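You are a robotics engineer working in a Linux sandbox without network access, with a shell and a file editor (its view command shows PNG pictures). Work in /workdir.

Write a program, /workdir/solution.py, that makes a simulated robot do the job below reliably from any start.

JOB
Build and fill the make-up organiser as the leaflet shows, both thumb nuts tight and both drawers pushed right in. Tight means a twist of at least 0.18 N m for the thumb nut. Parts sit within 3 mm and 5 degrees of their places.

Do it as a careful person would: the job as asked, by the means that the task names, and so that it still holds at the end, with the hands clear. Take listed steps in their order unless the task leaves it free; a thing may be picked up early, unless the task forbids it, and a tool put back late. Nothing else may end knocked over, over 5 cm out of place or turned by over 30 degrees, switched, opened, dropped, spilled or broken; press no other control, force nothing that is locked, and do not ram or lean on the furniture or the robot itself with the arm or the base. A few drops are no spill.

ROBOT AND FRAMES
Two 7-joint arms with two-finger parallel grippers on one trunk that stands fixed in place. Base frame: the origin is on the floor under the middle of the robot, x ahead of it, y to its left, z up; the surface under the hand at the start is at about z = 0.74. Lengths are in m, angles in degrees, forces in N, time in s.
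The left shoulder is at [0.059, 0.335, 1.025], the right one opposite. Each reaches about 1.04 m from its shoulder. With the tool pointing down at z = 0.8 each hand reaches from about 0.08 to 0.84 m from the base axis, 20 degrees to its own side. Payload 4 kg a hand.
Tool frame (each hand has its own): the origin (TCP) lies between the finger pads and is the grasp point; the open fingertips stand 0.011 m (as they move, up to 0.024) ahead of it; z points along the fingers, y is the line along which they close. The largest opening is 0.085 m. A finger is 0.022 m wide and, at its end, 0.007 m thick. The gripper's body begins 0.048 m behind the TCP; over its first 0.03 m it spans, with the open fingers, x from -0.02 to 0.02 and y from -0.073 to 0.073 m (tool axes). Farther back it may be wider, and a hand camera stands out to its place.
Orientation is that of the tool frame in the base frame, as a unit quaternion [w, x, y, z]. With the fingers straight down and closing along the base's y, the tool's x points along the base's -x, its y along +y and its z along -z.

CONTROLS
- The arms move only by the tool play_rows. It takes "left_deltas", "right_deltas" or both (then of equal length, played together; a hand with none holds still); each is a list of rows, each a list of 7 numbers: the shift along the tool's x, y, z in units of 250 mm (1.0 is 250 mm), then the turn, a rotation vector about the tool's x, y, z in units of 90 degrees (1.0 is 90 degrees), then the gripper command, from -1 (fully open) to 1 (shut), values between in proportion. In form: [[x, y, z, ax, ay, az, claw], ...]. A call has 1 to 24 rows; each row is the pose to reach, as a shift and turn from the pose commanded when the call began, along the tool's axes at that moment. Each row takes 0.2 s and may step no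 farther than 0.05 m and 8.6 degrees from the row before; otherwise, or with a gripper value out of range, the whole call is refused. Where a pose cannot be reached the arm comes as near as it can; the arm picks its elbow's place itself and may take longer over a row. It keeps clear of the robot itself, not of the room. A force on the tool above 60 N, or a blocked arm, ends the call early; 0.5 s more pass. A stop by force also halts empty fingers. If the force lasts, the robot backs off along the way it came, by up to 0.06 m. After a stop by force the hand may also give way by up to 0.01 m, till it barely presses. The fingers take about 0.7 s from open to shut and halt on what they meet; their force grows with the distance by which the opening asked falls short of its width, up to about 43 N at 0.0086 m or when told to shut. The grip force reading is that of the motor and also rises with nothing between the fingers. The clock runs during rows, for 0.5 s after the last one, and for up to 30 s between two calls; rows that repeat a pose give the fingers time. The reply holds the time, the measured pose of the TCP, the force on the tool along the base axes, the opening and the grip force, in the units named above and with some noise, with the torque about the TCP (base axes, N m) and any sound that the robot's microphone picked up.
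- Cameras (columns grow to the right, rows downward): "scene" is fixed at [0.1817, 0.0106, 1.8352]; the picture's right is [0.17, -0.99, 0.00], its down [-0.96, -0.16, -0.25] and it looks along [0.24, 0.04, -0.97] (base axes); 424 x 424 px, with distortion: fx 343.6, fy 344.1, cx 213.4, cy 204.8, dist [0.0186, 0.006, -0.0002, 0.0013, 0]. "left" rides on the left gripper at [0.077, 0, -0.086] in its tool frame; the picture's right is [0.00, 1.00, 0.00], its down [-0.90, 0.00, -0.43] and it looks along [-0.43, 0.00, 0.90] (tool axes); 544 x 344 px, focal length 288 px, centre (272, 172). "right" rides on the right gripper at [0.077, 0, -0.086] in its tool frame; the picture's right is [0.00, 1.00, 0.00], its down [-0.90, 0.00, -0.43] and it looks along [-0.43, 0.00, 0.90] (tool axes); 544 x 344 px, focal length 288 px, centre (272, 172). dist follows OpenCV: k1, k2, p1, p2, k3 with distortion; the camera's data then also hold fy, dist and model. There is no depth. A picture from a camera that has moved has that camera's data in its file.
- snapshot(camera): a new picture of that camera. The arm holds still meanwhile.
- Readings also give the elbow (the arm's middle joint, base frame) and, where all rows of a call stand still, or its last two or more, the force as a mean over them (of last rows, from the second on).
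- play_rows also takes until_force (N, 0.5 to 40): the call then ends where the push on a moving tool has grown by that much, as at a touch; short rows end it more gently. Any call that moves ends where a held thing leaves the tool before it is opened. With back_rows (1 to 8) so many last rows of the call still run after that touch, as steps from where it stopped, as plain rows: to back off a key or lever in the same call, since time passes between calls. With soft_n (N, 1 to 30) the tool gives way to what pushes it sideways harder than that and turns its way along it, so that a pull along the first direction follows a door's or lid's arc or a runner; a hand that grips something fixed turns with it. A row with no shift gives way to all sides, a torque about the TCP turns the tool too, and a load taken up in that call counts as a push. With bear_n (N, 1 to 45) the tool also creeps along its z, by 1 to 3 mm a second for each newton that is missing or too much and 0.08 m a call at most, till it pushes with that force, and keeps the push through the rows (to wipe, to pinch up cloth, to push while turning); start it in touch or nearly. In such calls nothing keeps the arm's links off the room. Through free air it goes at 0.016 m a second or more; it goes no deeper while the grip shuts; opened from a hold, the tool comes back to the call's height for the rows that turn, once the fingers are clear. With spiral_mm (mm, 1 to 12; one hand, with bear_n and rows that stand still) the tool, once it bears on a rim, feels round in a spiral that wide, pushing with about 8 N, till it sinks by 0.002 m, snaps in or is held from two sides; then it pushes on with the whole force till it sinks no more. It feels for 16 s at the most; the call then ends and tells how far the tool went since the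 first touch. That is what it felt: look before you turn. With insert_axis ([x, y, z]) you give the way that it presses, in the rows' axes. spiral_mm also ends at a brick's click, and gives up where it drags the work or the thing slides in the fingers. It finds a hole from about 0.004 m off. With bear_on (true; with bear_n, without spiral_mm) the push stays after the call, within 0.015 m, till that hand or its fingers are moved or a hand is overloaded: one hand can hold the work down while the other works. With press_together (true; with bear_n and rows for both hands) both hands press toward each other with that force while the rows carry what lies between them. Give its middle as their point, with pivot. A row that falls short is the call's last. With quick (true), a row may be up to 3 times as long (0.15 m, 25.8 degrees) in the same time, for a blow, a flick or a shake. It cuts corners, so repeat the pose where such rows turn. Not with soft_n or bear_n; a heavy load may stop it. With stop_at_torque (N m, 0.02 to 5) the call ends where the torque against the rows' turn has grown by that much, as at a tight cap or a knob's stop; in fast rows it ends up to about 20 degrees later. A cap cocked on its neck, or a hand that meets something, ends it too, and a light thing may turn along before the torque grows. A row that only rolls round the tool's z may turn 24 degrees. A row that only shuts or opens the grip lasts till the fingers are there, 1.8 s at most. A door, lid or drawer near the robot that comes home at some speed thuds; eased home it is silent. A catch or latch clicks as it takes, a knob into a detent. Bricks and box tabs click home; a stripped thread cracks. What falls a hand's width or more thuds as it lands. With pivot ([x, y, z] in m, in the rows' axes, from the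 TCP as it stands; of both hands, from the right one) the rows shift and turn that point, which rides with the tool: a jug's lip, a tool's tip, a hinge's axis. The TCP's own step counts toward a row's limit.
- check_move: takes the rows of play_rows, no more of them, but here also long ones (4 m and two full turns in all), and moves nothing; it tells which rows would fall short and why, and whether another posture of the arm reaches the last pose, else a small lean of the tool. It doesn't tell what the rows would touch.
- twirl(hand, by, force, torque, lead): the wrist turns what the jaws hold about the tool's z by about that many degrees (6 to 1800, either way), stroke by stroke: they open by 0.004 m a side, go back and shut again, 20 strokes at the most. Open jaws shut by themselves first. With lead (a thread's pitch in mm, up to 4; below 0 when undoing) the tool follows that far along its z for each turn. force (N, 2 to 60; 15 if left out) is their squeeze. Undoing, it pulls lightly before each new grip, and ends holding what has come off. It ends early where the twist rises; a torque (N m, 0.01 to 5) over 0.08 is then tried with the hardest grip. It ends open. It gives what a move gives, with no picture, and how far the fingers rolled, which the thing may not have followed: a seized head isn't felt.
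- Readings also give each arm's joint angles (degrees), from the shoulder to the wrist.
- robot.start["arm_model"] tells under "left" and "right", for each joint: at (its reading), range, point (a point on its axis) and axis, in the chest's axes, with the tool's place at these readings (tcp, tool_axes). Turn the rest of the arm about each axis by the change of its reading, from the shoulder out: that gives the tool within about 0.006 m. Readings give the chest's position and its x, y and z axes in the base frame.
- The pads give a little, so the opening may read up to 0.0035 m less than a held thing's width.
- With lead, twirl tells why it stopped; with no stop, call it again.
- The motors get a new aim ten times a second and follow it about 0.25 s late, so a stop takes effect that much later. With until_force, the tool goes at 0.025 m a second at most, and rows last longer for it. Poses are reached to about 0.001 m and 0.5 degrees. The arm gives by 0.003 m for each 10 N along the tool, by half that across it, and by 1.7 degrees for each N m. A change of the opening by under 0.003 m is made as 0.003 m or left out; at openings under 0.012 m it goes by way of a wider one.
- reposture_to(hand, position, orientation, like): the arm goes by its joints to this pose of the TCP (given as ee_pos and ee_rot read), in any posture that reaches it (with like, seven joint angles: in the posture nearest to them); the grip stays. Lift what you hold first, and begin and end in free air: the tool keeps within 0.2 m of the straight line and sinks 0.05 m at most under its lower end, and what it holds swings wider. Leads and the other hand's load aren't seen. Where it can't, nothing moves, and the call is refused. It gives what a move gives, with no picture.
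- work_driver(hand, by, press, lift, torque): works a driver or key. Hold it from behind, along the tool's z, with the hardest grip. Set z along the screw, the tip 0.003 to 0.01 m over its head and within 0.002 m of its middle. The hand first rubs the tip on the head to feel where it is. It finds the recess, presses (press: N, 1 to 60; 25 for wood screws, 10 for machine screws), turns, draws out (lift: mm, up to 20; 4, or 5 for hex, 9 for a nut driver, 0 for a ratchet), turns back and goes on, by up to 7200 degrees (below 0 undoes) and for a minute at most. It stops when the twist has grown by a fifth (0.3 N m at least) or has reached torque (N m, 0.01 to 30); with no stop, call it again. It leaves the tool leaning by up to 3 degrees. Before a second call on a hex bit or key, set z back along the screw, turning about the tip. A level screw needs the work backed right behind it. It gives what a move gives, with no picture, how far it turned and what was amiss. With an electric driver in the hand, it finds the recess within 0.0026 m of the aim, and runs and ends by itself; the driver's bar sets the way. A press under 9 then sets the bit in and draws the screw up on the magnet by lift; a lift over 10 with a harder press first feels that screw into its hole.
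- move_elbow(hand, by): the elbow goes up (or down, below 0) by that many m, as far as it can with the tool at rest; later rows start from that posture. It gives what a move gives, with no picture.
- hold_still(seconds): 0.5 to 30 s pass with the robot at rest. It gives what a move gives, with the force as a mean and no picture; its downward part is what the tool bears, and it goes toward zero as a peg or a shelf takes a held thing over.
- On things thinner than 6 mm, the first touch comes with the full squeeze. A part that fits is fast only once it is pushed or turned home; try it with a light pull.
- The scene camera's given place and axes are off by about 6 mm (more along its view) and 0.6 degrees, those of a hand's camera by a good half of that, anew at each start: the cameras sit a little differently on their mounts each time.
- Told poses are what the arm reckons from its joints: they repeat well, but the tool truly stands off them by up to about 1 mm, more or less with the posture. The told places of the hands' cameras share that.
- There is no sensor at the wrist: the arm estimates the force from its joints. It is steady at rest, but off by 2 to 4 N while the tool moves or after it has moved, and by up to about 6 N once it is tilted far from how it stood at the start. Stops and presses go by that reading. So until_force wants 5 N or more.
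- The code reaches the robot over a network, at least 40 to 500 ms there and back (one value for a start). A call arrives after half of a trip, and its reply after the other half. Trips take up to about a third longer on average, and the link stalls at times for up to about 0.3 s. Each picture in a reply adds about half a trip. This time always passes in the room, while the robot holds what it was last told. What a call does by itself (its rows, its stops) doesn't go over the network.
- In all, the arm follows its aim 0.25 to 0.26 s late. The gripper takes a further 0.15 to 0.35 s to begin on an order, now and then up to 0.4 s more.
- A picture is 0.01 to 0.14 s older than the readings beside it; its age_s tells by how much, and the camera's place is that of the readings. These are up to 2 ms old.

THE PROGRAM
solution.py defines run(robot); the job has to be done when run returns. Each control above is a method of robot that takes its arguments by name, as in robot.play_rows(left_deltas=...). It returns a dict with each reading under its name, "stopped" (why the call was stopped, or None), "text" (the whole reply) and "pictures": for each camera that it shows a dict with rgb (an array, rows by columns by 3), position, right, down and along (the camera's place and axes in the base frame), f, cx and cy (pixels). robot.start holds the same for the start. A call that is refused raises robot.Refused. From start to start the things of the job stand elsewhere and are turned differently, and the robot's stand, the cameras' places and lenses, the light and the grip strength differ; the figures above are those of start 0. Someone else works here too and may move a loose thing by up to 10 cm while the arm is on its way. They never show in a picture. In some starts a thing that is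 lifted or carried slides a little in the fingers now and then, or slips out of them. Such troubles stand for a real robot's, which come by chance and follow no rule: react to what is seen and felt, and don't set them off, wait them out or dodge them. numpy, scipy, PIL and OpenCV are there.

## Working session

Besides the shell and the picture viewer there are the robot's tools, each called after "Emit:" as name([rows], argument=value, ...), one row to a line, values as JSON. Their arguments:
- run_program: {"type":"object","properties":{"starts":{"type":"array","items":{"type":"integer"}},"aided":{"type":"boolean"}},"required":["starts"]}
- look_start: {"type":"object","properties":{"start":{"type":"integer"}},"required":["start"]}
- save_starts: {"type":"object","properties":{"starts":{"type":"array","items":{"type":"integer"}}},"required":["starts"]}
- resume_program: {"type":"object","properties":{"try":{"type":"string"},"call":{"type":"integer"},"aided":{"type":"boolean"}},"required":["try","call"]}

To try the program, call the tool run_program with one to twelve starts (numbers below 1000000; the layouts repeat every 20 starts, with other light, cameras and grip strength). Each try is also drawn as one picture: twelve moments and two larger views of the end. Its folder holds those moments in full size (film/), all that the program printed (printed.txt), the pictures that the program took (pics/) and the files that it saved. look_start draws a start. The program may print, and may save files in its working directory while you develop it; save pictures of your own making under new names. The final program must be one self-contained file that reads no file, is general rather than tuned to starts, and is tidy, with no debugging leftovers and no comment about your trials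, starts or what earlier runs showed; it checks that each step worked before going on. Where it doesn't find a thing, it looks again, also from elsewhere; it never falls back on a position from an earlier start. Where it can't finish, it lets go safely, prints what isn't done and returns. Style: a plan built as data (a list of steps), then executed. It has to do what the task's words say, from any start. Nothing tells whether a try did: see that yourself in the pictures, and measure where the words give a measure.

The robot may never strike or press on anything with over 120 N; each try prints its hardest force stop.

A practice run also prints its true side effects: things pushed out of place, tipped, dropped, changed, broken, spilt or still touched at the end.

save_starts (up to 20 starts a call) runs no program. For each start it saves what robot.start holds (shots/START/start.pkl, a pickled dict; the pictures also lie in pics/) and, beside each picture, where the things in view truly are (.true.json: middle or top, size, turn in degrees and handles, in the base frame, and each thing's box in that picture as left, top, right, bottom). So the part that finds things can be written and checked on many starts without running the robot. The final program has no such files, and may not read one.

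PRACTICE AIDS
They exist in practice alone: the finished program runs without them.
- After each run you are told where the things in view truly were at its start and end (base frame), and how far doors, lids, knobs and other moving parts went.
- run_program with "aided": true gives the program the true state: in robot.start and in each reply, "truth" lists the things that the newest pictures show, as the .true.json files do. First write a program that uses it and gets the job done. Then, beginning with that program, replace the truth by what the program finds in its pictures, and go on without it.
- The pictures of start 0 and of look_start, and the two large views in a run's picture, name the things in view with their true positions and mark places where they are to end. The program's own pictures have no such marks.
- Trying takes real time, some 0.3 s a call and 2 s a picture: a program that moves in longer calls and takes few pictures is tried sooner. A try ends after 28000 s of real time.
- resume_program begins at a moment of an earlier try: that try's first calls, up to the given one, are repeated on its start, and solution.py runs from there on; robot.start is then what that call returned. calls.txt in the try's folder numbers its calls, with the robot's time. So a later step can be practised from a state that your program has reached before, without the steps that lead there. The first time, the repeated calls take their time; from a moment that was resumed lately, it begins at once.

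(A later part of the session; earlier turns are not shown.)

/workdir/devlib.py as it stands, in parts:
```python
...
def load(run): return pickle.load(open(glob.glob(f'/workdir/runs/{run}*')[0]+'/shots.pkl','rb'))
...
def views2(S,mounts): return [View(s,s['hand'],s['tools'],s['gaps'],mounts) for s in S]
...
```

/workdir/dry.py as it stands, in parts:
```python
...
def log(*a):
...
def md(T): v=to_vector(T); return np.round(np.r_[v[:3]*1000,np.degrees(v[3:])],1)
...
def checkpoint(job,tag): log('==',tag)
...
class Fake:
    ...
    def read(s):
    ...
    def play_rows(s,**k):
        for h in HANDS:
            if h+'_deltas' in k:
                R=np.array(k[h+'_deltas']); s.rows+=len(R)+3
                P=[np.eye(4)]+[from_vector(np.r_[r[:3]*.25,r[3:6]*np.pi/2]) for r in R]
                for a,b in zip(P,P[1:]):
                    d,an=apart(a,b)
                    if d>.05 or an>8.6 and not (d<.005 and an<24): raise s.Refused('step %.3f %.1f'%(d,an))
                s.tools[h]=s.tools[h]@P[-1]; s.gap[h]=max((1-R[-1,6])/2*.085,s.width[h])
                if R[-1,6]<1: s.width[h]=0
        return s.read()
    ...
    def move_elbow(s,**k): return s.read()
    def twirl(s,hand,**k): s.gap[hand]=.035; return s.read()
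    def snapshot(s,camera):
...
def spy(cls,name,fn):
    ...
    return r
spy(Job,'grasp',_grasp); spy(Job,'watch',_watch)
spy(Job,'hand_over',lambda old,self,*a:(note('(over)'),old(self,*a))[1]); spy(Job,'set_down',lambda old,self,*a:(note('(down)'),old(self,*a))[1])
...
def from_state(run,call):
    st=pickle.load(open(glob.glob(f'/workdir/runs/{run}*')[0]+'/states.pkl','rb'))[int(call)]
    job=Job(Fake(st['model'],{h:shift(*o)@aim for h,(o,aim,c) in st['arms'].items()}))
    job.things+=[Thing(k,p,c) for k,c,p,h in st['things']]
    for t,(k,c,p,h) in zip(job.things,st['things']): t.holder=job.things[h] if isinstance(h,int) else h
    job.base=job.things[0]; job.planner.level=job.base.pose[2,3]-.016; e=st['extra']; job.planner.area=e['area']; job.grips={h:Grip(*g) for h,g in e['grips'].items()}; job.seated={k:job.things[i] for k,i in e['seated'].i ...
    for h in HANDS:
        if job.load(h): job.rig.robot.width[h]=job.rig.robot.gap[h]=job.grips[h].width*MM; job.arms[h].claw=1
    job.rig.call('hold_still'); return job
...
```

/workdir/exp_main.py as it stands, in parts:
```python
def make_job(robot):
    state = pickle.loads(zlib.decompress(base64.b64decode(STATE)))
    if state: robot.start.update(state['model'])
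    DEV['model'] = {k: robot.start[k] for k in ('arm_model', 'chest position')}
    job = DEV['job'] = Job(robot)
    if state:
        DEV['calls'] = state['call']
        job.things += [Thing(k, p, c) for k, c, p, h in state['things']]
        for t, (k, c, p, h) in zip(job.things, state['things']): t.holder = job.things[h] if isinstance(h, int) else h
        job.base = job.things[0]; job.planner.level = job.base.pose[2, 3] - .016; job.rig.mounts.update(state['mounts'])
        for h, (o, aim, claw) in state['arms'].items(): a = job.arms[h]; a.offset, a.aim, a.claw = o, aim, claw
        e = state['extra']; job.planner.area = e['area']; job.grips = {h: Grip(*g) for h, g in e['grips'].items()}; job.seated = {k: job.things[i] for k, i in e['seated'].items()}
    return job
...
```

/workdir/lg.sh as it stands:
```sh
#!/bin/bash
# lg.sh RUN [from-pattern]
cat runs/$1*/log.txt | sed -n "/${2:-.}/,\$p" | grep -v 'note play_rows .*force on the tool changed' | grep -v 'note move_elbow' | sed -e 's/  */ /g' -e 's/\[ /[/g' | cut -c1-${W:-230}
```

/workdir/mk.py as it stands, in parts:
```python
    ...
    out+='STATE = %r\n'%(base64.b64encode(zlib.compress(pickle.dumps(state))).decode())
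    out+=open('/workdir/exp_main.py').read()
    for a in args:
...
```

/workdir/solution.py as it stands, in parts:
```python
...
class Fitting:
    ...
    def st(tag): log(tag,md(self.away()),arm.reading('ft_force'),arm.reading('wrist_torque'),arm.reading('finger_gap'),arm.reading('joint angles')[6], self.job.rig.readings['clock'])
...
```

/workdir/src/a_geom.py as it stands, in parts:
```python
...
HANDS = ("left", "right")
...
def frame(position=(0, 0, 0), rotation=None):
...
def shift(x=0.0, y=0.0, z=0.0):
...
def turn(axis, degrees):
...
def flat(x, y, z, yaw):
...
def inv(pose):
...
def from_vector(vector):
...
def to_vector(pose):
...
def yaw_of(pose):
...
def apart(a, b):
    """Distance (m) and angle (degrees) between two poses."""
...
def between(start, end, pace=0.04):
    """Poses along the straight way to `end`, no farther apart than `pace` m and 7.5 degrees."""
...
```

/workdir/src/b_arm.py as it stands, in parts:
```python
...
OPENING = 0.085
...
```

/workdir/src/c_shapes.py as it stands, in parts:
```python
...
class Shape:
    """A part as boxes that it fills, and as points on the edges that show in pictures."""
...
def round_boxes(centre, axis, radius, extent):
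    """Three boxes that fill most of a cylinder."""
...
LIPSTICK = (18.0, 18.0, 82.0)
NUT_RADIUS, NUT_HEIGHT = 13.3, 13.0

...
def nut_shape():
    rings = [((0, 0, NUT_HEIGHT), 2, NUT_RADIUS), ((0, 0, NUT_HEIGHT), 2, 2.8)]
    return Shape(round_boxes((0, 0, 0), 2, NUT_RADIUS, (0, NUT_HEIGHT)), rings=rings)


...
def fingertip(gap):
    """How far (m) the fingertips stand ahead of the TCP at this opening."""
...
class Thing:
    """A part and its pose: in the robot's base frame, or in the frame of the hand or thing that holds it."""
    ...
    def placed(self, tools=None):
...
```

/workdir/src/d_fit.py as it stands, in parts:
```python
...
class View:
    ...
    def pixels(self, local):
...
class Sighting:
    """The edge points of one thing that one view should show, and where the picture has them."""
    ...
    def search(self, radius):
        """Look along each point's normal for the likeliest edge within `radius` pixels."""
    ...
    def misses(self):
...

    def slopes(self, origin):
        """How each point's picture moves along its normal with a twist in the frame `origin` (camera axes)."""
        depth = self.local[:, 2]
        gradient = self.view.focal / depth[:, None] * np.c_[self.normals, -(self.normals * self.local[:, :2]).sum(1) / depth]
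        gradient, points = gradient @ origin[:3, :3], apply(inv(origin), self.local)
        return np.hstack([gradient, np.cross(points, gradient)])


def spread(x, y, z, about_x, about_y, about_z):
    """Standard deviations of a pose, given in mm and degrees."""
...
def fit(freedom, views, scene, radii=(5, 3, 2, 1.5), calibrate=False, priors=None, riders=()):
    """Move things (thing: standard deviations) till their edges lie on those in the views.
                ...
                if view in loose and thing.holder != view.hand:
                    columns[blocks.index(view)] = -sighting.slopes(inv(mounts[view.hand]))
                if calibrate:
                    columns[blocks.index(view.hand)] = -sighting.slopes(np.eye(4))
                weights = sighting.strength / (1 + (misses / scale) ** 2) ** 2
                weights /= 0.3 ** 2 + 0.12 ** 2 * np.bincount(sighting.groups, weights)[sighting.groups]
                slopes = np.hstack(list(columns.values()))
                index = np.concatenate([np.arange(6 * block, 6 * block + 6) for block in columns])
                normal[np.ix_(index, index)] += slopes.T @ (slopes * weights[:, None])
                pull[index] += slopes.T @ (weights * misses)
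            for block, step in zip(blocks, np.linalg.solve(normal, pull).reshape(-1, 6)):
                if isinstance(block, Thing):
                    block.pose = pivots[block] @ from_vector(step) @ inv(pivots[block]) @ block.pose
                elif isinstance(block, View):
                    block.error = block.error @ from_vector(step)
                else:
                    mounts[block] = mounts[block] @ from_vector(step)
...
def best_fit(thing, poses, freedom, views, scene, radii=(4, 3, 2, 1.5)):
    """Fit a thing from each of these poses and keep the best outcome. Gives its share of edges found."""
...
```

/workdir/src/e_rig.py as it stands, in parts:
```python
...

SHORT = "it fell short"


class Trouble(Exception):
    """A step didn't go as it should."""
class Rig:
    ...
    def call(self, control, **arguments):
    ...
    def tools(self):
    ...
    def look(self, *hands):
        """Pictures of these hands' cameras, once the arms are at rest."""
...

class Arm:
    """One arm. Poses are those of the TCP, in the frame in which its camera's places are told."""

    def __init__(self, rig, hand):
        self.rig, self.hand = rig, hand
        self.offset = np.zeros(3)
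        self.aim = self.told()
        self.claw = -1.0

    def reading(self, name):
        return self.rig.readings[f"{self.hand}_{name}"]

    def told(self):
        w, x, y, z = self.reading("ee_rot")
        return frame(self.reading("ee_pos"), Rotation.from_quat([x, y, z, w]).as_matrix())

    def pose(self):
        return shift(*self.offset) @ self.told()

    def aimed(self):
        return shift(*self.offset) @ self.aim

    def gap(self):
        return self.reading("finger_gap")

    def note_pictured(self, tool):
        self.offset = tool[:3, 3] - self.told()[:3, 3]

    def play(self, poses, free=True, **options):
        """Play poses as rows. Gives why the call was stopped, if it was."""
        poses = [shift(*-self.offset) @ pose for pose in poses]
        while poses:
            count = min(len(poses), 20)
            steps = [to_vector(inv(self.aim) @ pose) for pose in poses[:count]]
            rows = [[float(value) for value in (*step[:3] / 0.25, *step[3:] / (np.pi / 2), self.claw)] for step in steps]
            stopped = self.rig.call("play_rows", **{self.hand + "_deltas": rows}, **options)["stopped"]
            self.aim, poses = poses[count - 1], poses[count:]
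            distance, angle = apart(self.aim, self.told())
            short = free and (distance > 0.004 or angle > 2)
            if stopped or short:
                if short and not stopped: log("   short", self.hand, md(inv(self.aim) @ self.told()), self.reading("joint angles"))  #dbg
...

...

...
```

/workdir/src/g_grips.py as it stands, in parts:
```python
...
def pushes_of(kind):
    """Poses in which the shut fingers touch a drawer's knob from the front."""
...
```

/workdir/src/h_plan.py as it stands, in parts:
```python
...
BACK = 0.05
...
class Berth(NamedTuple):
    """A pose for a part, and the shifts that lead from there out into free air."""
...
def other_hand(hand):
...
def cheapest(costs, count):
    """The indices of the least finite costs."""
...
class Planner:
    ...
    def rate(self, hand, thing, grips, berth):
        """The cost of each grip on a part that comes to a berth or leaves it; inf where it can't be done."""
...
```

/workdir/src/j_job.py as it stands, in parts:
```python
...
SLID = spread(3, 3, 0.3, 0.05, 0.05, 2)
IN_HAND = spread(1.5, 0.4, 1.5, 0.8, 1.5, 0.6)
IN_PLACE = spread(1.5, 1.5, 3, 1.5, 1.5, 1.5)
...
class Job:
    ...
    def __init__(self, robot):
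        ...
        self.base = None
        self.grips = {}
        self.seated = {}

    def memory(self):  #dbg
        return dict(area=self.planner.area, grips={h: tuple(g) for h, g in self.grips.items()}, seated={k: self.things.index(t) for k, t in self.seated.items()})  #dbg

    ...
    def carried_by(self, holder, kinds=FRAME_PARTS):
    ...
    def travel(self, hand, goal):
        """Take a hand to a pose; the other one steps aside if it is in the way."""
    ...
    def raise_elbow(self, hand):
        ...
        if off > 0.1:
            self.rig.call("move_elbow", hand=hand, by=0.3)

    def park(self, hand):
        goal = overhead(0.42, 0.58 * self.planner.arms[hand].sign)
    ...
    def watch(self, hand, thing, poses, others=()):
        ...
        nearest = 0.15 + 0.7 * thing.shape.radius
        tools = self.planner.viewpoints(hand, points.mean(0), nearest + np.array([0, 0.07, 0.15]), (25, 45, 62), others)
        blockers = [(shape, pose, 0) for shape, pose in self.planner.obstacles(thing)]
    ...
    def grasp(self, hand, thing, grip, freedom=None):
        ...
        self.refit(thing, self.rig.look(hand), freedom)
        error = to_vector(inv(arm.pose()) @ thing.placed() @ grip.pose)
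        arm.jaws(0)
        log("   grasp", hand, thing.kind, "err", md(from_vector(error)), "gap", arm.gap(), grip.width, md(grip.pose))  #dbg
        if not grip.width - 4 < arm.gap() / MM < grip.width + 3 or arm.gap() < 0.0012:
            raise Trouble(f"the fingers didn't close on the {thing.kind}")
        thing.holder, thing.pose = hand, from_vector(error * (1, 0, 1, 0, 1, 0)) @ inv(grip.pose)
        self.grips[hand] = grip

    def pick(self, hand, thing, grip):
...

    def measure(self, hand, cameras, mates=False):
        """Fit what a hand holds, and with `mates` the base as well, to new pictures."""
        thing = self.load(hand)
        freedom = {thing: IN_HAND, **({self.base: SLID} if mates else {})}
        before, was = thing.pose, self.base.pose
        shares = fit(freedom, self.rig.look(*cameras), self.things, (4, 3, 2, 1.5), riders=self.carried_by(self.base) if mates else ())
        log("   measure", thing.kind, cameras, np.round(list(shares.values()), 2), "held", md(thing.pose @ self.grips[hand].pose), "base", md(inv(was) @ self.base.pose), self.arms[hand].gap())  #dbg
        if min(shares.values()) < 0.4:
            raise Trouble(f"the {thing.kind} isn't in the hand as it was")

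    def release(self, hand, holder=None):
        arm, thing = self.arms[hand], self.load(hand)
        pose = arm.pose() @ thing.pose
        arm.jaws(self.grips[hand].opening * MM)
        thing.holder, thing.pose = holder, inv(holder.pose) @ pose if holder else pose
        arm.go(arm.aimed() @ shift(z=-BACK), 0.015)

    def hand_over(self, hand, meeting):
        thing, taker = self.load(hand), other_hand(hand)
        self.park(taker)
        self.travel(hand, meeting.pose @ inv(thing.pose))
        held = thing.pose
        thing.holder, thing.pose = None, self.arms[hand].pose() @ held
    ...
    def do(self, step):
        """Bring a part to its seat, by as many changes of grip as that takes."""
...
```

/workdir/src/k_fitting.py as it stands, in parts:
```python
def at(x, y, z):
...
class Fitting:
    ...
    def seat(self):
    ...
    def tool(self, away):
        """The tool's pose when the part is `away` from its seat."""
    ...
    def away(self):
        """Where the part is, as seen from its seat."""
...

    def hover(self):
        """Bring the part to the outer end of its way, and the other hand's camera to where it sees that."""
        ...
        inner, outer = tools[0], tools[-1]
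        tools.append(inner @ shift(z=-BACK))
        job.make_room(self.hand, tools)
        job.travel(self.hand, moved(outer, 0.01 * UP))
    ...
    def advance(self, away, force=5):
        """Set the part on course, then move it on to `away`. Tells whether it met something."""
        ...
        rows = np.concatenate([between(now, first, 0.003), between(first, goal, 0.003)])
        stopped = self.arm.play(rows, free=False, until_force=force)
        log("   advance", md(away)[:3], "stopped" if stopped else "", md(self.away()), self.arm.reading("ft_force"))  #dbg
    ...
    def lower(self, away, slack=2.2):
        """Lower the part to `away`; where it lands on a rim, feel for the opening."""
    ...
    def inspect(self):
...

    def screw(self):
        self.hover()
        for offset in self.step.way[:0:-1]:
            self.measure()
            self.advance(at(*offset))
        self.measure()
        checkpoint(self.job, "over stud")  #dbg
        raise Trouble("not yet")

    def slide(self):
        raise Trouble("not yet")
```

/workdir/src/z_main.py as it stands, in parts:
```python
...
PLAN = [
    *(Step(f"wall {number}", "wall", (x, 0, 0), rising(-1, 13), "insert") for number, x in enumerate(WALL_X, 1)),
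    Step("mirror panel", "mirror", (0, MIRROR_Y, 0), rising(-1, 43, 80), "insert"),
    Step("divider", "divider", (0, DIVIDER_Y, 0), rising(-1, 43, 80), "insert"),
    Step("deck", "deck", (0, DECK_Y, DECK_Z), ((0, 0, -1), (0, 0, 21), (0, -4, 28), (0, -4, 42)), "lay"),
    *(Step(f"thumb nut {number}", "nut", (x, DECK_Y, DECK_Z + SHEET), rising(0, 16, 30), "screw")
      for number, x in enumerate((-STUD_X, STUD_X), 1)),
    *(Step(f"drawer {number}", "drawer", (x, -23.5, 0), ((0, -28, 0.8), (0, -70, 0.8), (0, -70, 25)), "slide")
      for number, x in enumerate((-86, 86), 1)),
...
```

View /workdir/tmp/m.png

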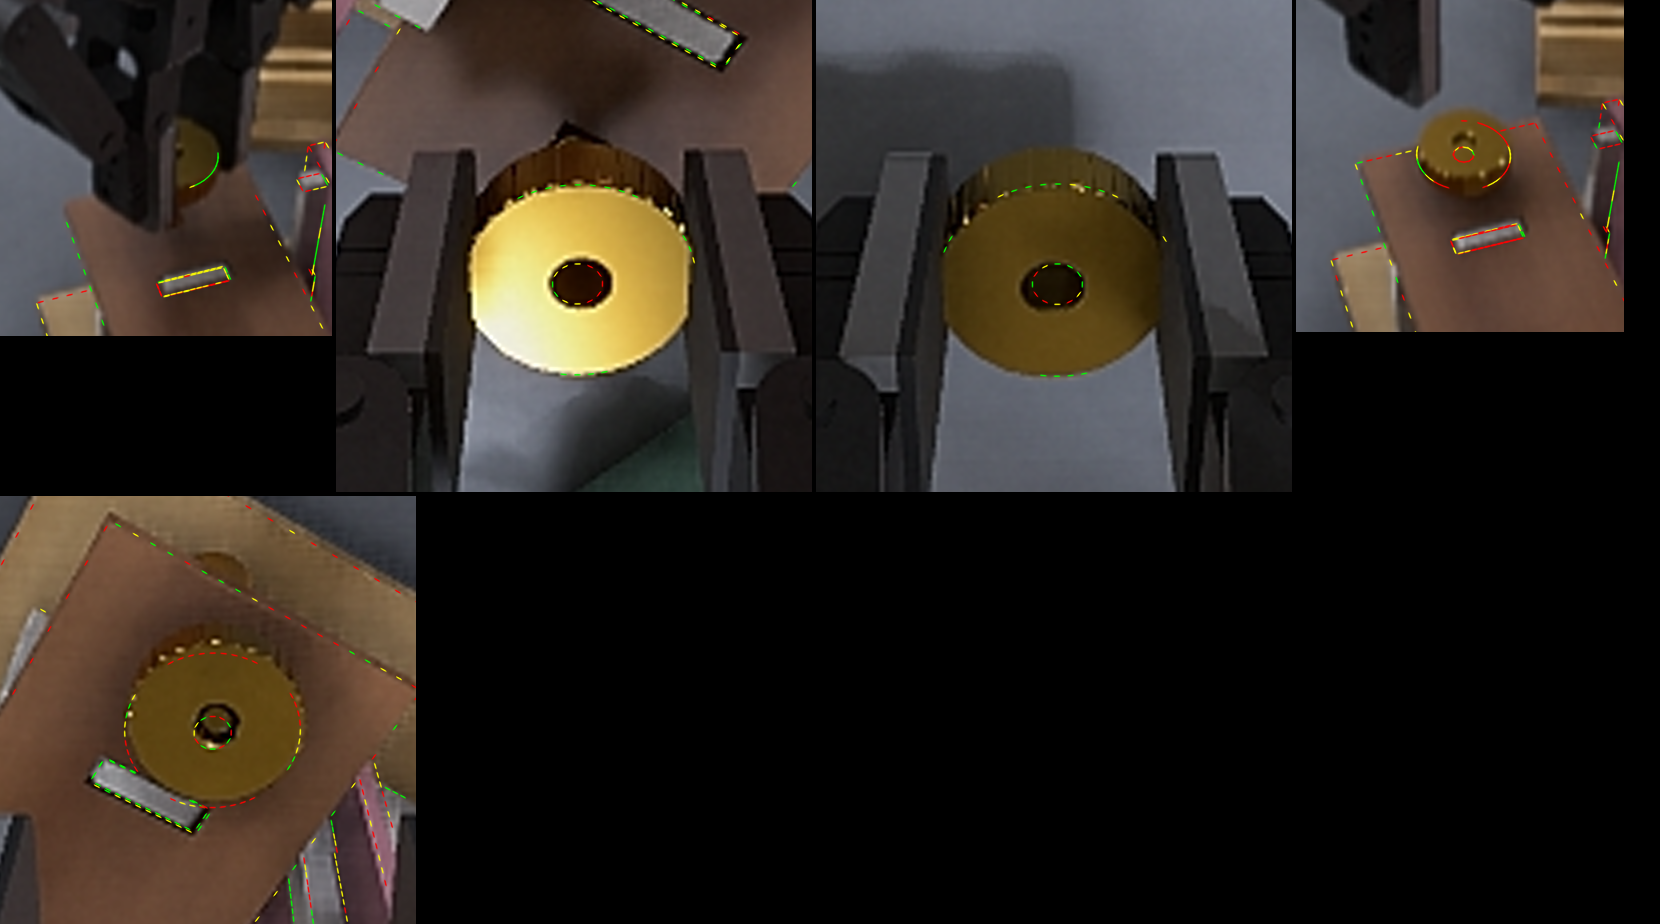

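```bash
cd /workdir; python - <<'E'
import json
seen=set()
for t in json.load(open('shots/0/pics/000_scene.true.json'))['things']:
    if t['name'] not in seen: seen.add(t['name']); print({k:v for k,v in t.items() if k not in('box',)})
E
cat > t21.py <<'E'
from devlib import *
S=load('015')
def world(s):
    th=[Thing(k,p,c) for k,c,p,h in s['things']]
    for t,(k,c,p,h) in zip(th,s['things']): t.holder=th[h] if isinstance(h,int) else h
    return th
for calls in ([312,316],[358,359]):
  ss=[s for s in S if s['call'] in calls]; V=views2(ss,ss[0]['mounts']); th=world(ss[-1]); n=min([t for t in th if t.kind=='nut'],key=lambda t:np.linalg.norm(t.placed(V[0].tools)[:3,3]-V[0].tools['left'][:3,3])); p0=n.placed().copy(); n.holder=None
  res=[]
  for R,r,H in product((12.6,12.8,13,13.2,13.4),(3.0,3.2,3.4,3.6),(12,13)):
    n.shape=Shape(round_boxes((0,0,0),2,R,(0,H)),rings=[((0,0,H),2,R),((0,0,H),2,r),((0,0,0),2,R)]); n.pose=p0.copy()
    sh=fit({n:spread(3,3,3,.1,.1,1)},V,th,(4,3,2,1.5,1.5))[n]
    m=np.concatenate([(lambda s:(s.search(2),np.minimum(np.abs(s.misses()),1)[s.strength>0])[1])(Sighting(n,v,th)) for v in V])
    res.append((m.mean(),R,r,H,sh,*(n.pose[:3,3]*1000)))
  for x in sorted(res)[:4]: print(np.round(x,2))
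E
python t21.py
```

```text
{'name': 'organiser base', 'centre': [0.516, 0.152, 0.777], 'size': [0.34, 0.14, 0.073], 'yaw': -72.0, 'tilt': 0, 'foot_top_z': [0.74, 0.813]}
{'name': 'stepped wall panel', 'centre': [0.53, 0.519, 0.789], 'size': [0.005, 0.122, 0.082], 'yaw': -92.0, 'tilt': 0, 'foot_top_z': [0.748, 0.83]}
{'name': 'slotted divider', 'centre': [0.401, -0.083, 0.785], 'size': [0.284, 0.005, 0.075], 'yaw': 174.0, 'tilt': 0, 'foot_top_z': [0.748, 0.823]}
{'name': 'mirror panel', 'centre': [0.397, -0.127, 0.837], 'size': [0.284, 0.005, 0.178], 'yaw': 174.0, 'tilt': 0, 'foot_top_z': [0.748, 0.926]}
{'name': 'deck board', 'centre': [0.322, 0.13, 0.753], 'size': [0.336, 0.057, 0.005], 'yaw': -89.0, 'tilt': 0, 'foot_top_z': [0.751, 0.756]}
{'name': 'small drawer', 'centre': [0.305, 0.366, 0.759], 'size': [0.079, 0.073, 0.038], 'yaw': -179.0, 'tilt': 0, 'foot_top_z': [0.74, 0.778]}
{'name': 'brush cup', 'centre': [0.581, -0.343, 0.789], 'size': [0.078, 0.036, 0.098], 'yaw': 154.0, 'tilt': 0, 'foot_top_z': [0.74, 0.838]}
{'name': 'lipstick', 'centre': [0.442, -0.344, 0.781], 'size': [0.018, 0.018, 0.082], 'yaw': -57.0, 'tilt': 0, 'foot_top_z': [0.74, 0.822]}
{'name': 'thumb nut', 'centre': [0.292, -0.223, 0.746], 'size': [0.026, 0.025, 0.013], 'yaw': -7.0, 'tilt': 0, 'foot_top_z': [0.74, 0.753]}
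[   0.39   12.8     3.2    12.      0.89  291.6  -225.6   741.41]
[   0.4    12.6     3.     12.      0.89  291.35 -226.8   742.99]
[   0.41   12.8     3.2    13.      0.84  291.68 -225.43  740.2 ]
[   0.42   12.8     3.     13.      0.81  291.71 -225.62  740.4 ]
[  0.33  13.2    3.2   13.     0.82 437.85 286.93 802.09]
[  0.35  13.4    3.2   13.     0.84 438.38 286.48 800.7 ]
[  0.35  13.2    3.4   13.     0.81 438.02 286.77 801.73]
[  0.35  13.4    3.4   13.     0.82 438.49 286.36 800.4 ]
```

```bash
cd /workdir; python - <<'E'
p='src/c_shapes.py'; s=open(p).read()
s=s.replace("NUT_RADIUS, NUT_HEIGHT = 13.3, 13.0","NUT_RADIUS, NUT_HEIGHT = 13.0, 13.0")
s=s.replace("rings = [((0, 0, NUT_HEIGHT), 2, NUT_RADIUS), ((0, 0, NUT_HEIGHT), 2, 2.8)]","rings = [((0, 0, NUT_HEIGHT), 2, NUT_RADIUS), ((0, 0, NUT_HEIGHT), 2, 3.2), ((0, 0, 0), 2, NUT_RADIUS)]")
open(p,'w').write(s)

p='src/e_rig.py'; s=open(p).read()
i=s.index("class Arm:")
s=s[:i]+'''class Arm:
    """One arm. Poses are those of the TCP, in the frame in which its camera's places are told.

    Rows count from the pose last commanded, which the robot doesn't tell. `aim` is an estimate of it,
    and `doubt` its covariance; each landing in free air improves it.
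    """

    def __init__(self, rig, hand):
        self.rig, self.hand = rig, hand
        self.offset = np.zeros(3)
        self.claw = -1.0
        self.aim_anew()

    def reading(self, name):
        return self.rig.readings[f"{self.hand}_{name}"]

    def told(self):
        w, x, y, z = self.reading("ee_rot")
        return frame(self.reading("ee_pos"), Rotation.from_quat([x, y, z, w]).as_matrix())

    def pose(self):
        return shift(*self.offset) @ self.told()

    def aimed(self):
        return shift(*self.offset) @ self.aim

    def gap(self):
        return self.reading("finger_gap")

    def note_pictured(self, tool):
        self.offset = tool[:3, 3] - self.told()[:3, 3]

    def aim_anew(self):
        self.aim, self.doubt = self.told(), np.diag(spread(2, 2, 2, 0.5, 0.5, 0.5) ** 2)

    def aim_at(self, pose):
        back = inv(pose) @ self.aim
        carry = np.kron(np.eye(2), back[:3, :3])
        carry[:3, 3:] = np.cross(back[:3, 3], back[:3, :3].T).T
        self.aim, self.doubt = pose, carry @ self.doubt @ carry.T + np.diag(AIM_DRIFT ** 2)

    def note_landed(self):
        gain = self.doubt @ inv(self.doubt + np.diag(LANDING ** 2))
        self.aim = self.aim @ from_vector(gain @ to_vector(inv(self.aim) @ self.told()))
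        self.doubt = self.doubt - gain @ self.doubt

    def play(self, poses, free=True, **options):
        """Play poses as rows; `free` says that the last one is in free air. Gives why it was stopped, if it was."""
        while len(poses):
            rows, poses = shift(*-self.offset) @ np.array(poses[:20]), poses[20:]
            steps = [to_vector(inv(self.aim) @ pose) for pose in rows]
            deltas = [[float(value) for value in (*step[:3] / 0.25, *step[3:] / (np.pi / 2), self.claw)] for step in steps]
            stopped = self.rig.call("play_rows", **{self.hand + "_deltas": deltas}, **options)["stopped"]
            self.aim_at(rows[-1])
            distance, angle = apart(self.aim, self.told())
            if stopped or free and (distance > 0.004 or angle > 2):
                if not stopped: log("   short", self.hand, md(inv(self.aim) @ self.told()), self.reading("joint angles"))  #dbg
                self.aim_anew()
                return stopped or SHORT
        if free:
            self.note_landed()
        return None

    def follow(self, poses):
        """Play poses through free air. Tells whether the arm got to the last one."""
        stopped = self.play(poses)
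        if stopped not in (None, SHORT):
            raise Trouble(f"the {self.hand} arm was stopped: {stopped}")
        return stopped is None

    def go(self, target, pace=0.04):
        if not any(self.follow(between(self.aimed(), target, pace)) for _ in range(3)):
            raise Trouble(f"the {self.hand} arm didn't get where it should")

    def feel(self, target, force=5, pace=0.003):
        """Go straight to a pose, or till the push has grown by `force`. Tells whether something was met."""
        return self.play(between(self.aimed(), target, pace), free=False, until_force=force) is not None

    def bear(self, direction, force, **options):
        """Push along a direction (base axes) with this force; the tool stays where that takes it."""
        axis = [float(value) for value in direction @ self.aim[:3, :3]]
        self.play([self.aimed()] * 3, free=False, bear_n=force, insert_axis=axis, **options)
        self.aim_anew()

    def twirl(self, degrees, **options):
        """Turn what the jaws hold, stroke by stroke. Gives the reply."""
        reply = self.rig.call("twirl", hand=self.hand, by=degrees, **options)
        self.claw = 1 - 2 * self.gap() / OPENING
        self.aim_anew()
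        return reply

    def swing(self, target, joints):
        """Go to a pose by the joints, ending in the posture nearest to `joints`."""
        told = shift(*-self.offset) @ target
        x, y, z, w = Rotation.from_matrix(told[:3, :3]).as_quat()
        stopped = self.rig.call("reposture_to", hand=self.hand, position=told[:3, 3].tolist(),
                                orientation=[float(w), float(x), float(y), float(z)], like=joints)["stopped"]
        self.aim_anew()
        if stopped:
            raise Trouble(f"the {self.hand} arm didn't get where it should: {stopped}")

    def jaws(self, gap):
        claw = float(np.clip(1 - 2 * gap / OPENING, -1, 1))
        if claw != self.claw:
            self.claw = claw
            self.play([self.aimed()], free=False)
'''
s=s.replace('''SHORT = "it fell short"
''','''SHORT = "it fell short"
LANDING = spread(0.35, 0.35, 0.35, 0.2, 0.2, 0.2)
AIM_DRIFT = spread(0.1, 0.1, 0.1, 0.03, 0.03, 0.03)
''')
open(p,'w').write(s)

p='src/j_job.py'; s=open(p).read()
s=s.replace('''            self.rig.call("move_elbow", hand=hand, by=0.3)
''','''            self.rig.call("move_elbow", hand=hand, by=0.3)
            arm.aim_anew()
''')
s=s.replace('''        shares = fit(freedom, self.rig.look(*cameras), self.things, (4, 3, 2, 1.5), riders=self.carried_by(self.base) if mates else ())
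''','''        grip = self.grips[hand].pose
        pinched = from_vector(to_vector(thing.pose @ grip) * (1, 0, 1, 0, 1, 0)) @ inv(grip)
        shares = fit(freedom, self.rig.look(*cameras), self.things, (4, 3, 2, 1.5), priors={thing: pinched},
                     riders=self.carried_by(self.base) if mates else ())
''')
open(p,'w').write(s)

p='src/k_fitting.py'; s=open(p).read()
s=s.replace("stopped = self.arm.play(rows, free=False, until_force=force)","stopped = self.arm.play(rows, free=away[2, 3] > 0.012, until_force=force)")
s=s.replace('''    def hover(self):''','''    def hover(self, rolls=()):''')
s=s.replace('''        tools.append(inner @ shift(z=-BACK))
''','''        tools += [inner @ shift(z=-BACK)] + [inner @ turn("z", roll) for roll in rolls]
''')
i=s.index("    def screw(self):")
s=s[:i]+'''    def screw(self):
        """Set the nut on its stud and spin it down till it is tight."""
        self.hover((90, 180, 270))
        for offset in self.step.way[:0:-1]:
            self.lower(at(*offset))
        self.lower(at(0, 0, 5))
        checkpoint(self.job, "on stud")  #dbg
        self.arm.jaws(0.036)
        self.thing.holder, self.thing.pose = self.job.base, at(*self.step.seat) @ at(0, 0, 5)
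        for _ in range(6):
            yaw = yaw_of(inv(self.seat()) @ self.arm.aimed())
            self.arm.go(self.seat() @ flat(0, 0, 0.0055 + fingertip(0.026), yaw) @ turn("x", 180))
            reply = self.arm.twirl(720, lead=1.0, torque=0.25)
            log("   twirl", reply["stopped"], reply["text"].split("\\n")[-4:], self.arm.reading("joint angles"))  #dbg
            self.inspect()
            if reply["stopped"] or "twist" in reply["text"]:
                break
        self.arm.go(self.arm.aimed() @ shift(z=-BACK), 0.015)
        self.inspect()

    def slide(self):
        """Start the drawer in its bay, let go of it and push it home with shut fingers."""
        self.hover()
        inner, mouth, above = np.array(self.step.way)
        for offset in (above, mouth, mouth + (0, 9, 0), inner):
            self.measure()
            self.advance(at(*offset))
        self.measure()
        self.job.release(self.hand, self.job.base)
        checkpoint(self.job, "drawer started")  #dbg
        self.push()

    def push(self):
        job, pushes = self.job, pushes_of("drawer")
        berth = Berth(self.seat(), np.array([(0, 0, 0), (0, -0.036, 0)]) @ self.seat()[:3, :3].T)
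        costs = np.array([job.planner.rate(hand, self.thing, pushes, berth) + (hand != self.hand) for hand in HANDS])
        for side, index in cheapest(costs, 1):
            hand, push = HANDS[side], pushes[index].pose
            arm = job.arms[hand]
            arm.jaws(0)
            job.travel(hand, self.seat() @ at(0, -36, 0) @ push)
            best_fit(self.thing, [self.thing.pose], IN_PLACE, job.rig.look(*self.cameras), job.things)
            log("   push", hand, md(push), md(self.away()))  #dbg
            for y in (-10, -2, 0, 1, 2):
                met = arm.feel(self.seat() @ at(0, y, 0) @ push)
                log("   pushed", y, met, md(inv(self.seat()) @ arm.pose() @ inv(push)), arm.reading("ft_force"))  #dbg
            arm.go(self.seat() @ at(0, -10, 0) @ push)
            arm.go(arm.aimed() @ shift(z=-BACK), 0.015)
            self.thing.pose = at(*self.step.seat)
            self.inspect()
'''
open(p,'w').write(s)
p='src/z_main.py'; s=open(p).read()
s=s.replace("((0, -28, 0.8), (0, -70, 0.8), (0, -70, 25))","((0, -28, 0.6), (0, -70, 0.6), (0, -70, 25))")
open(p,'w').write(s)
E
cat > x6.py <<'E'
def script(job):
    job.seated['deck'].pose=at(*PLAN[6].seat)
    job.do(PLAN[7]); checkpoint(job,'end')
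E
OMP_NUM_THREADS=1 python dry.py 015:359; python mk.py x6.py resume=014:308
```

```text
015:359 Lnu !!thumb nut 2: the fingers didn't close on the nut Ldr !!drawer 1: the fingers didn't close on the drawer Ldr !!drawer 2: the fingers didn't close on the drawer Rcu !!cup 1: the fingers didn't close on the cup Rcu !!cup 2: the fingers didn't close on the cup Rli !!red lipstick: the fingers didn't close on the lipstick Rli !!orange lipstick: the fingers didn't close on the lipstick Rli !!black lipstick: the fingers didn't close on the lipstick 5s/99s
resume at thumb nut 1
```

```bash
cd /workdir; python - <<'E'
p='dry.py'; s=open(p).read()
s=s.replace("s.gap[h]=max((1-R[-1,6])/2*.085,s.width[h])\n                if R[-1,6]<1: s.width[h]=0","s.gap[h]=(1-R[-1,6])/2*.085 or s.width[h]")
s=s.replace("def twirl(s,hand,**k): s.gap[hand]=.035; return s.read()","def twirl(s,hand,**k): s.gap[hand]=.035; return {**s.read(),'stopped':'x'}")
s=s.replace("spy(Job,'grasp',_grasp);","spy(Job,'release',lambda old,self,hand,*a:(old(self,hand,*a),self.rig.robot.width.update({hand:0}))[0]); spy(Job,'grasp',_grasp);")
open(p,'w').write(s)
E
cat > x6.py <<'E'
_script=script
def script(job):
    job.seated['deck'].pose=at(*PLAN[6].seat); _script(job)
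E
OMP_NUM_THREADS=1 python dry.py 015:359; python mk.py x6.py resume=014:308
```

```text
015:359 Lnu Ldr Ldr Rcu Rcu Rli Rli Rli 10s/375s
resume at thumb nut 1
```

Emit:
resume_program(try="014_start0", call=308)

```text
start 0: the program ran to its end; ended at 741 s after 50 calls; force stops 0; side effects: tidy nut is still touched; picture: runs/016_start0/film.png
truly, at the start (base frame, m): organiser base middle [0.516, 0.152, 0.777], turned -72.0 degrees; stepped wall panel middle [0.53, 0.519, 0.789], turned -92.0 degrees; stepped wall panel middle [0.528, 0.477, 0.789], turned -92.0 degrees; stepped wall panel middle [0.526, 0.435, 0.789], turned -92.0 degrees; stepped wall panel middle [0.525, 0.393, 0.789], turned -92.0 degrees; slotted divider middle [0.401, -0.083, 0.785], turned 174.0 degrees; mirror panel middle [0.397, -0.127, 0.837], turned 174.0 degrees; deck board middle [0.322, 0.13, 0.753], turned -89.0 degrees; small drawer middle [0.305, 0.366, 0.759], turned -179.0 degrees; brush cup middle [0.581, -0.343, 0.789], turned 154.0 degrees; small drawer middle [0.341, 0.492, 0.759], turned -13.0 degrees; brush cup middle [0.682, -0.169, 0.789], turned 88.0 degrees; lipstick middle [0.442, -0.344, 0.781], turned -57.0 degrees; lipstick middle [0.415, -0.219, 0.781], turned -77.0 degrees; lipstick middle [0.485, -0.287, 0.781], turned -112.0 degrees; thumb nut middle [0.292, -0.223, 0.746], turned -7.0 degrees
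truly, at the end (base frame, m): organiser base middle [0.516, 0.152, 0.777], turned -72.0 degrees; stepped wall panel middle [0.555, 0.029, 0.79], turned -72.0 degrees; stepped wall panel middle [0.529, 0.111, 0.79], turned -72.0 degrees; stepped wall panel middle [0.504, 0.193, 0.79], turned -72.0 degrees; stepped wall panel middle [0.478, 0.275, 0.79], turned -72.0 degrees; slotted divider middle [0.523, 0.154, 0.793], turned 107.0 degrees; mirror panel middle [0.565, 0.168, 0.845], turned -72.0 degrees; deck board middle [0.486, 0.143, 0.799], turned -72.0 degrees; small drawer middle [0.305, 0.366, 0.759], turned -179.0 degrees; brush cup middle [0.581, -0.343, 0.789], turned 154.0 degrees; small drawer middle [0.341, 0.492, 0.759], turned -13.0 degrees; brush cup middle [0.682, -0.169, 0.789], turned 88.0 degrees; lipstick middle [0.442, -0.344, 0.781], turned -57.0 degrees; lipstick middle [0.415, -0.219, 0.781], turned -77.0 degrees; lipstick middle [0.485, -0.287, 0.781], turned -112.0 degrees; thumb nut middle [0.439, 0.288, 0.814], turned 64.0 degrees
Trouble("the thumb nut 1 doesn't go in")
```

```bash
cd /workdir; W=200 ./lg.sh 016 | head -24
```

```text
308| == checkpoint thumb nut 1 clock 573.6 real 0
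312| refit nut 0.87 [0.55 0.14 0.01 -0. 0. -0. ]
316| refit nut 0.84 [0.17 -0.14 0.06 0. 0. -0. ]
317| grasp left nut err [0.41 0.57 -0.11 0.08 -0.11 0.13] gap 0.0257 26 [0. 0. 26.83 166.3 68.88 0. ]
320| measure nut ['left'] [0.71] held [0.44 -0.43 -0.46 -0.29 0.1 -0. ] base [0. 0. 0. 0. -0. 0.] 0.0257
320| == checkpoint held thumb nut 1 clock 592.6 real 8
323| measure nut ['left'] [0.74 0.82] held [1.03 -0.34 -1.46 -0.08 0.24 -0.01] base [0.85 1.05 -0.65 0.01 -0.2 0.19] 0.0257
324| advance [0. 0. 30.] [0.2 0.42 30.02 -0.06 0.11 -0.01] [0.5, 0.3, 0.9]
326| measure nut ['left'] [0.79 0.84] held [1.45 -0.29 -2.21 0.31 0.75 -0.02] base [0.1 0.03 -0.18 0.03 -0.1 0.01] 0.0257
327| advance [0. 0. 16.] [-0.25 0.41 16.08 0.19 -0.07 -0.01] [0.5, 1.1, 0.9]
329| measure nut ['left'] [0.74 0.81] held [1.27 -0.3 -1.93 0.23 0.65 -0.02] base [-0.27 -0.15 0.12 0.01 -0.05 -0.03] 0.0257
330| advance [0. 0. 5.] stopped [1.13 0.2 8.64 -0.02 0.1 -0.1 ] [-0.1, -0.5, 1.6]
331| spiral [0.67 0.09 7.34 0.07 0.03 0.63] [-0.3, 2.9, 6.9]
332| short left [0.12 0.05 4. 0. -0. 0.36] [14.7, 28.7, 11.4, 115.6, -8.6, 37.3, 44.2]
335| measure nut ['left'] [0.81 0.78] held [1.3 -0.36 -2.93 0.4 0.72 -0.02] base [0.12 -0.11 0.13 0.04 -0.06 -0.03] 0.0257
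336| advance [0. 0. 5.] stopped [0.49 0.33 8.3 0.21 0.11 0.04] [0.6, -3.1, -0.4]
337| spiral [0.55 0.05 7.41 0.24 -0.22 -0.57] [0.9, 0.7, 3.6]
340| measure nut ['left'] [0.73 0.79] held [2.33 -0.25 -4.01 0.25 1.27 -0.03] base [-0.23 -0.1 -0.03 0.05 -0.03 -0.07] 0.0251
341| advance [0. 0. 5.] stopped [1.11 -0.29 8.68 0.02 -0.03 0.23] [0.3, 0.2, -0.1]
342| spiral [0.93 -0.38 8.4 0.44 -0.24 -0.61] [4.3, -1.9, 6.4]
345| measure nut ['left'] [0.82 0.8 ] held [2.51 -0.35 -4.5 0.24 1.67 -0.04] base [0.36 0.15 0.01 0.05 -0.03 0.1 ] 0.0248
346| advance [0. 0. 5.] stopped [1.28 0.16 9.08 0.14 -0.2 -0.58] [1.4, -0.9, -0.7]
347| spiral [1.27 0.17 8.99 0.39 -0.26 -0.58] [3.5, -3.5, 6.5]
350| measure nut ['left'] [0.84 0.81] held [3.35 -0.41 -5.92 0.02 2.7 -0.06] base [-0.4 -0.21 0.03 0.05 -0.01 -0.02] 0.0248
```

```bash
cd /workdir; python - <<'E'
p='src/d_fit.py'; s=open(p).read()
s=s.replace('''                normal[np.ix_(index, index)] += slopes.T @ (slopes * weights[:, None])
                pull[index] += slopes.T @ (weights * misses)
''','''                swelling = sighting.swelling()
                weighted = slopes.T * weights
                weighted -= np.outer(weighted @ swelling, weights * swelling) / (weights @ swelling ** 2 + 1)
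                normal[np.ix_(index, index)] += weighted @ slopes
                pull[index] += weighted @ misses
''')
s=s.replace('''    def slopes(self, origin):''','''    def swelling(self):
        """How each point's picture moves along its normal if the part is a little larger than its model."""
        return ((self.pixels - self.pixels.mean(0)) * self.normals).sum(1) * 0.0004 / self.thing.shape.radius

    def slopes(self, origin):''')
open(p,'w').write(s)

p='src/j_job.py'; s=open(p).read()
old=s[s.index("    def measure(self, hand"):s.index("    def release(self")]
new='''    def measure(self, hand, cameras, mates=False):
        """Fit what a hand holds, and with `mates` the base as well, to new pictures."""
        thing, views = self.load(hand), self.rig.look(*cameras)
        freedom = {thing: IN_HAND, **({self.base: SLID} if mates else {})}
        was = self.base.pose  #dbg
        for _ in range(3):
            shares = fit(freedom, views, self.things, (4, 3, 2, 1.5), priors={thing: self.holds[hand]},
                         riders=self.carried_by(self.base) if mates else ())
            distance, angle = apart(inv(self.holds[hand]), inv(thing.pose))
            if distance < 0.0015 and angle < 1.5:
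                break
            self.note_hold(hand)
        log("   measure", thing.kind, cameras, np.round(list(shares.values()), 2), "held", md(thing.pose @ self.grips[hand].pose), "base", md(inv(was) @ self.base.pose), self.arms[hand].gap())  #dbg
        if min(shares.values()) < 0.4:
            raise Trouble(f"the {thing.kind} isn't in the hand as it was")

    def note_hold(self, hand):
        """Keep how a part sits between the pads, which leave it free only in their own plane."""
        grip = self.grips[hand].pose
        self.holds[hand] = from_vector(to_vector(self.load(hand).pose @ grip) * (1, 0, 1, 0, 1, 0)) @ inv(grip)

'''
s=s.replace(old,new)
s=s.replace('''        thing.holder, thing.pose = hand, from_vector(error * (1, 0, 1, 0, 1, 0)) @ inv(grip.pose)
        self.grips[hand] = grip
''','''        thing.holder, thing.pose = hand, inv(arm.pose()) @ thing.placed()
        self.grips[hand] = grip
        self.note_hold(hand)
        thing.pose = self.holds[hand]
''')
s=s.replace('''        error = to_vector(inv(arm.pose()) @ thing.placed() @ grip.pose)
''','').replace('md(from_vector(error))','md(inv(arm.pose()) @ thing.placed() @ grip.pose)')
s=s.replace("        self.grips = {}\n","        self.grips, self.holds = {}, {}\n")
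s=s.replace("return dict(area=self.planner.area,","return dict(holds=dict(self.holds), area=self.planner.area,")
s=s.replace("IN_HAND = spread(1.5, 0.4, 1.5, 0.8, 1.5, 0.6)","IN_HAND = spread(1, 0.4, 1, 0.5, 1, 0.5)")
s=s.replace("nearest + np.array([0, 0.07, 0.15])","nearest + np.array([0, 0.07, 0.15, 0.25])")
open(p,'w').write(s)
p='exp_main.py'; s=open(p).read()
s=s.replace("e = state['extra'];","e = state['extra']; job.holds = e.get('holds') or {t.holder: t.pose for t in job.things if t.holder in HANDS};")
open(p,'w').write(s)
p='dry.py'; s=open(p).read()
s=s.replace("e=st['extra'];","e=st['extra']; job.holds={t.holder:t.pose for t in job.things if t.holder in HANDS};")
open(p,'w').write(s)

p='src/k_fitting.py'; s=open(p).read()
s=s.replace('''    def hover(self, rolls=()):''','''    def hover(self):''')
s=s.replace('''        tools += [inner @ shift(z=-BACK)] + [inner @ turn("z", roll) for roll in rolls]
''','''        tools.append(inner @ shift(z=-BACK))
''')
s=s.replace("self.hover((90, 180, 270))","self.hover()")
s=s.replace('''        self.lower(at(0, 0, 5))
''','''        self.lower(at(0, 0, 5), 4.5)
        self.job.park(other_hand(self.hand))
        self.cameras = [self.hand]
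''')
open(p,'w').write(s)
E
OMP_NUM_THREADS=1 python dry.py 015:359; python mk.py x6.py resume=014:308
```

```text
015:359 Lnu Ldr Ldr Rcu Rcu Rli Rli Rli 9s/379s
resume at thumb nut 1
```

Emit:
resume_program(try="014_start0", call=308)

```text
start 0: the program ran to its end; ended at 1121 s after 101 calls; force stops 0; side effects: none; picture: runs/017_start0/film.png
truly, at the start (base frame, m): organiser base middle [0.516, 0.152, 0.777], turned -72.0 degrees; stepped wall panel middle [0.53, 0.519, 0.789], turned -92.0 degrees; stepped wall panel middle [0.528, 0.477, 0.789], turned -92.0 degrees; stepped wall panel middle [0.526, 0.435, 0.789], turned -92.0 degrees; stepped wall panel middle [0.525, 0.393, 0.789], turned -92.0 degrees; slotted divider middle [0.401, -0.083, 0.785], turned 174.0 degrees; mirror panel middle [0.397, -0.127, 0.837], turned 174.0 degrees; deck board middle [0.322, 0.13, 0.753], turned -89.0 degrees; small drawer middle [0.305, 0.366, 0.759], turned -179.0 degrees; brush cup middle [0.581, -0.343, 0.789], turned 154.0 degrees; small drawer middle [0.341, 0.492, 0.759], turned -13.0 degrees; brush cup middle [0.682, -0.169, 0.789], turned 88.0 degrees; lipstick middle [0.442, -0.344, 0.781], turned -57.0 degrees; lipstick middle [0.415, -0.219, 0.781], turned -77.0 degrees; lipstick middle [0.485, -0.287, 0.781], turned -112.0 degrees; thumb nut middle [0.292, -0.223, 0.746], turned -7.0 degrees
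truly, at the end (base frame, m): organiser base middle [0.515, 0.152, 0.777], turned -72.0 degrees; stepped wall panel middle [0.555, 0.029, 0.79], turned -72.0 degrees; stepped wall panel middle [0.529, 0.111, 0.79], turned -72.0 degrees; stepped wall panel middle [0.504, 0.193, 0.79], turned -72.0 degrees; stepped wall panel middle [0.478, 0.275, 0.79], turned -72.0 degrees; slotted divider middle [0.523, 0.154, 0.793], turned 107.0 degrees; mirror panel middle [0.565, 0.167, 0.845], turned -72.0 degrees; deck board middle [0.486, 0.142, 0.799], turned -72.0 degrees; small drawer middle [0.305, 0.366, 0.759], turned -179.0 degrees; brush cup middle [0.581, -0.343, 0.789], turned 154.0 degrees; small drawer middle [0.335, 0.549, 0.759], turned -12.0 degrees; brush cup middle [0.682, -0.169, 0.789], turned 88.0 degrees; lipstick middle [0.442, -0.344, 0.781], turned -57.0 degrees; lipstick middle [0.415, -0.219, 0.781], turned -77.0 degrees; lipstick middle [0.485, -0.287, 0.781], turned -112.0 degrees; thumb nut middle [0.44, 0.288, 0.808], turned 33.0 degrees
Trouble("the drawer isn't where it was")
```

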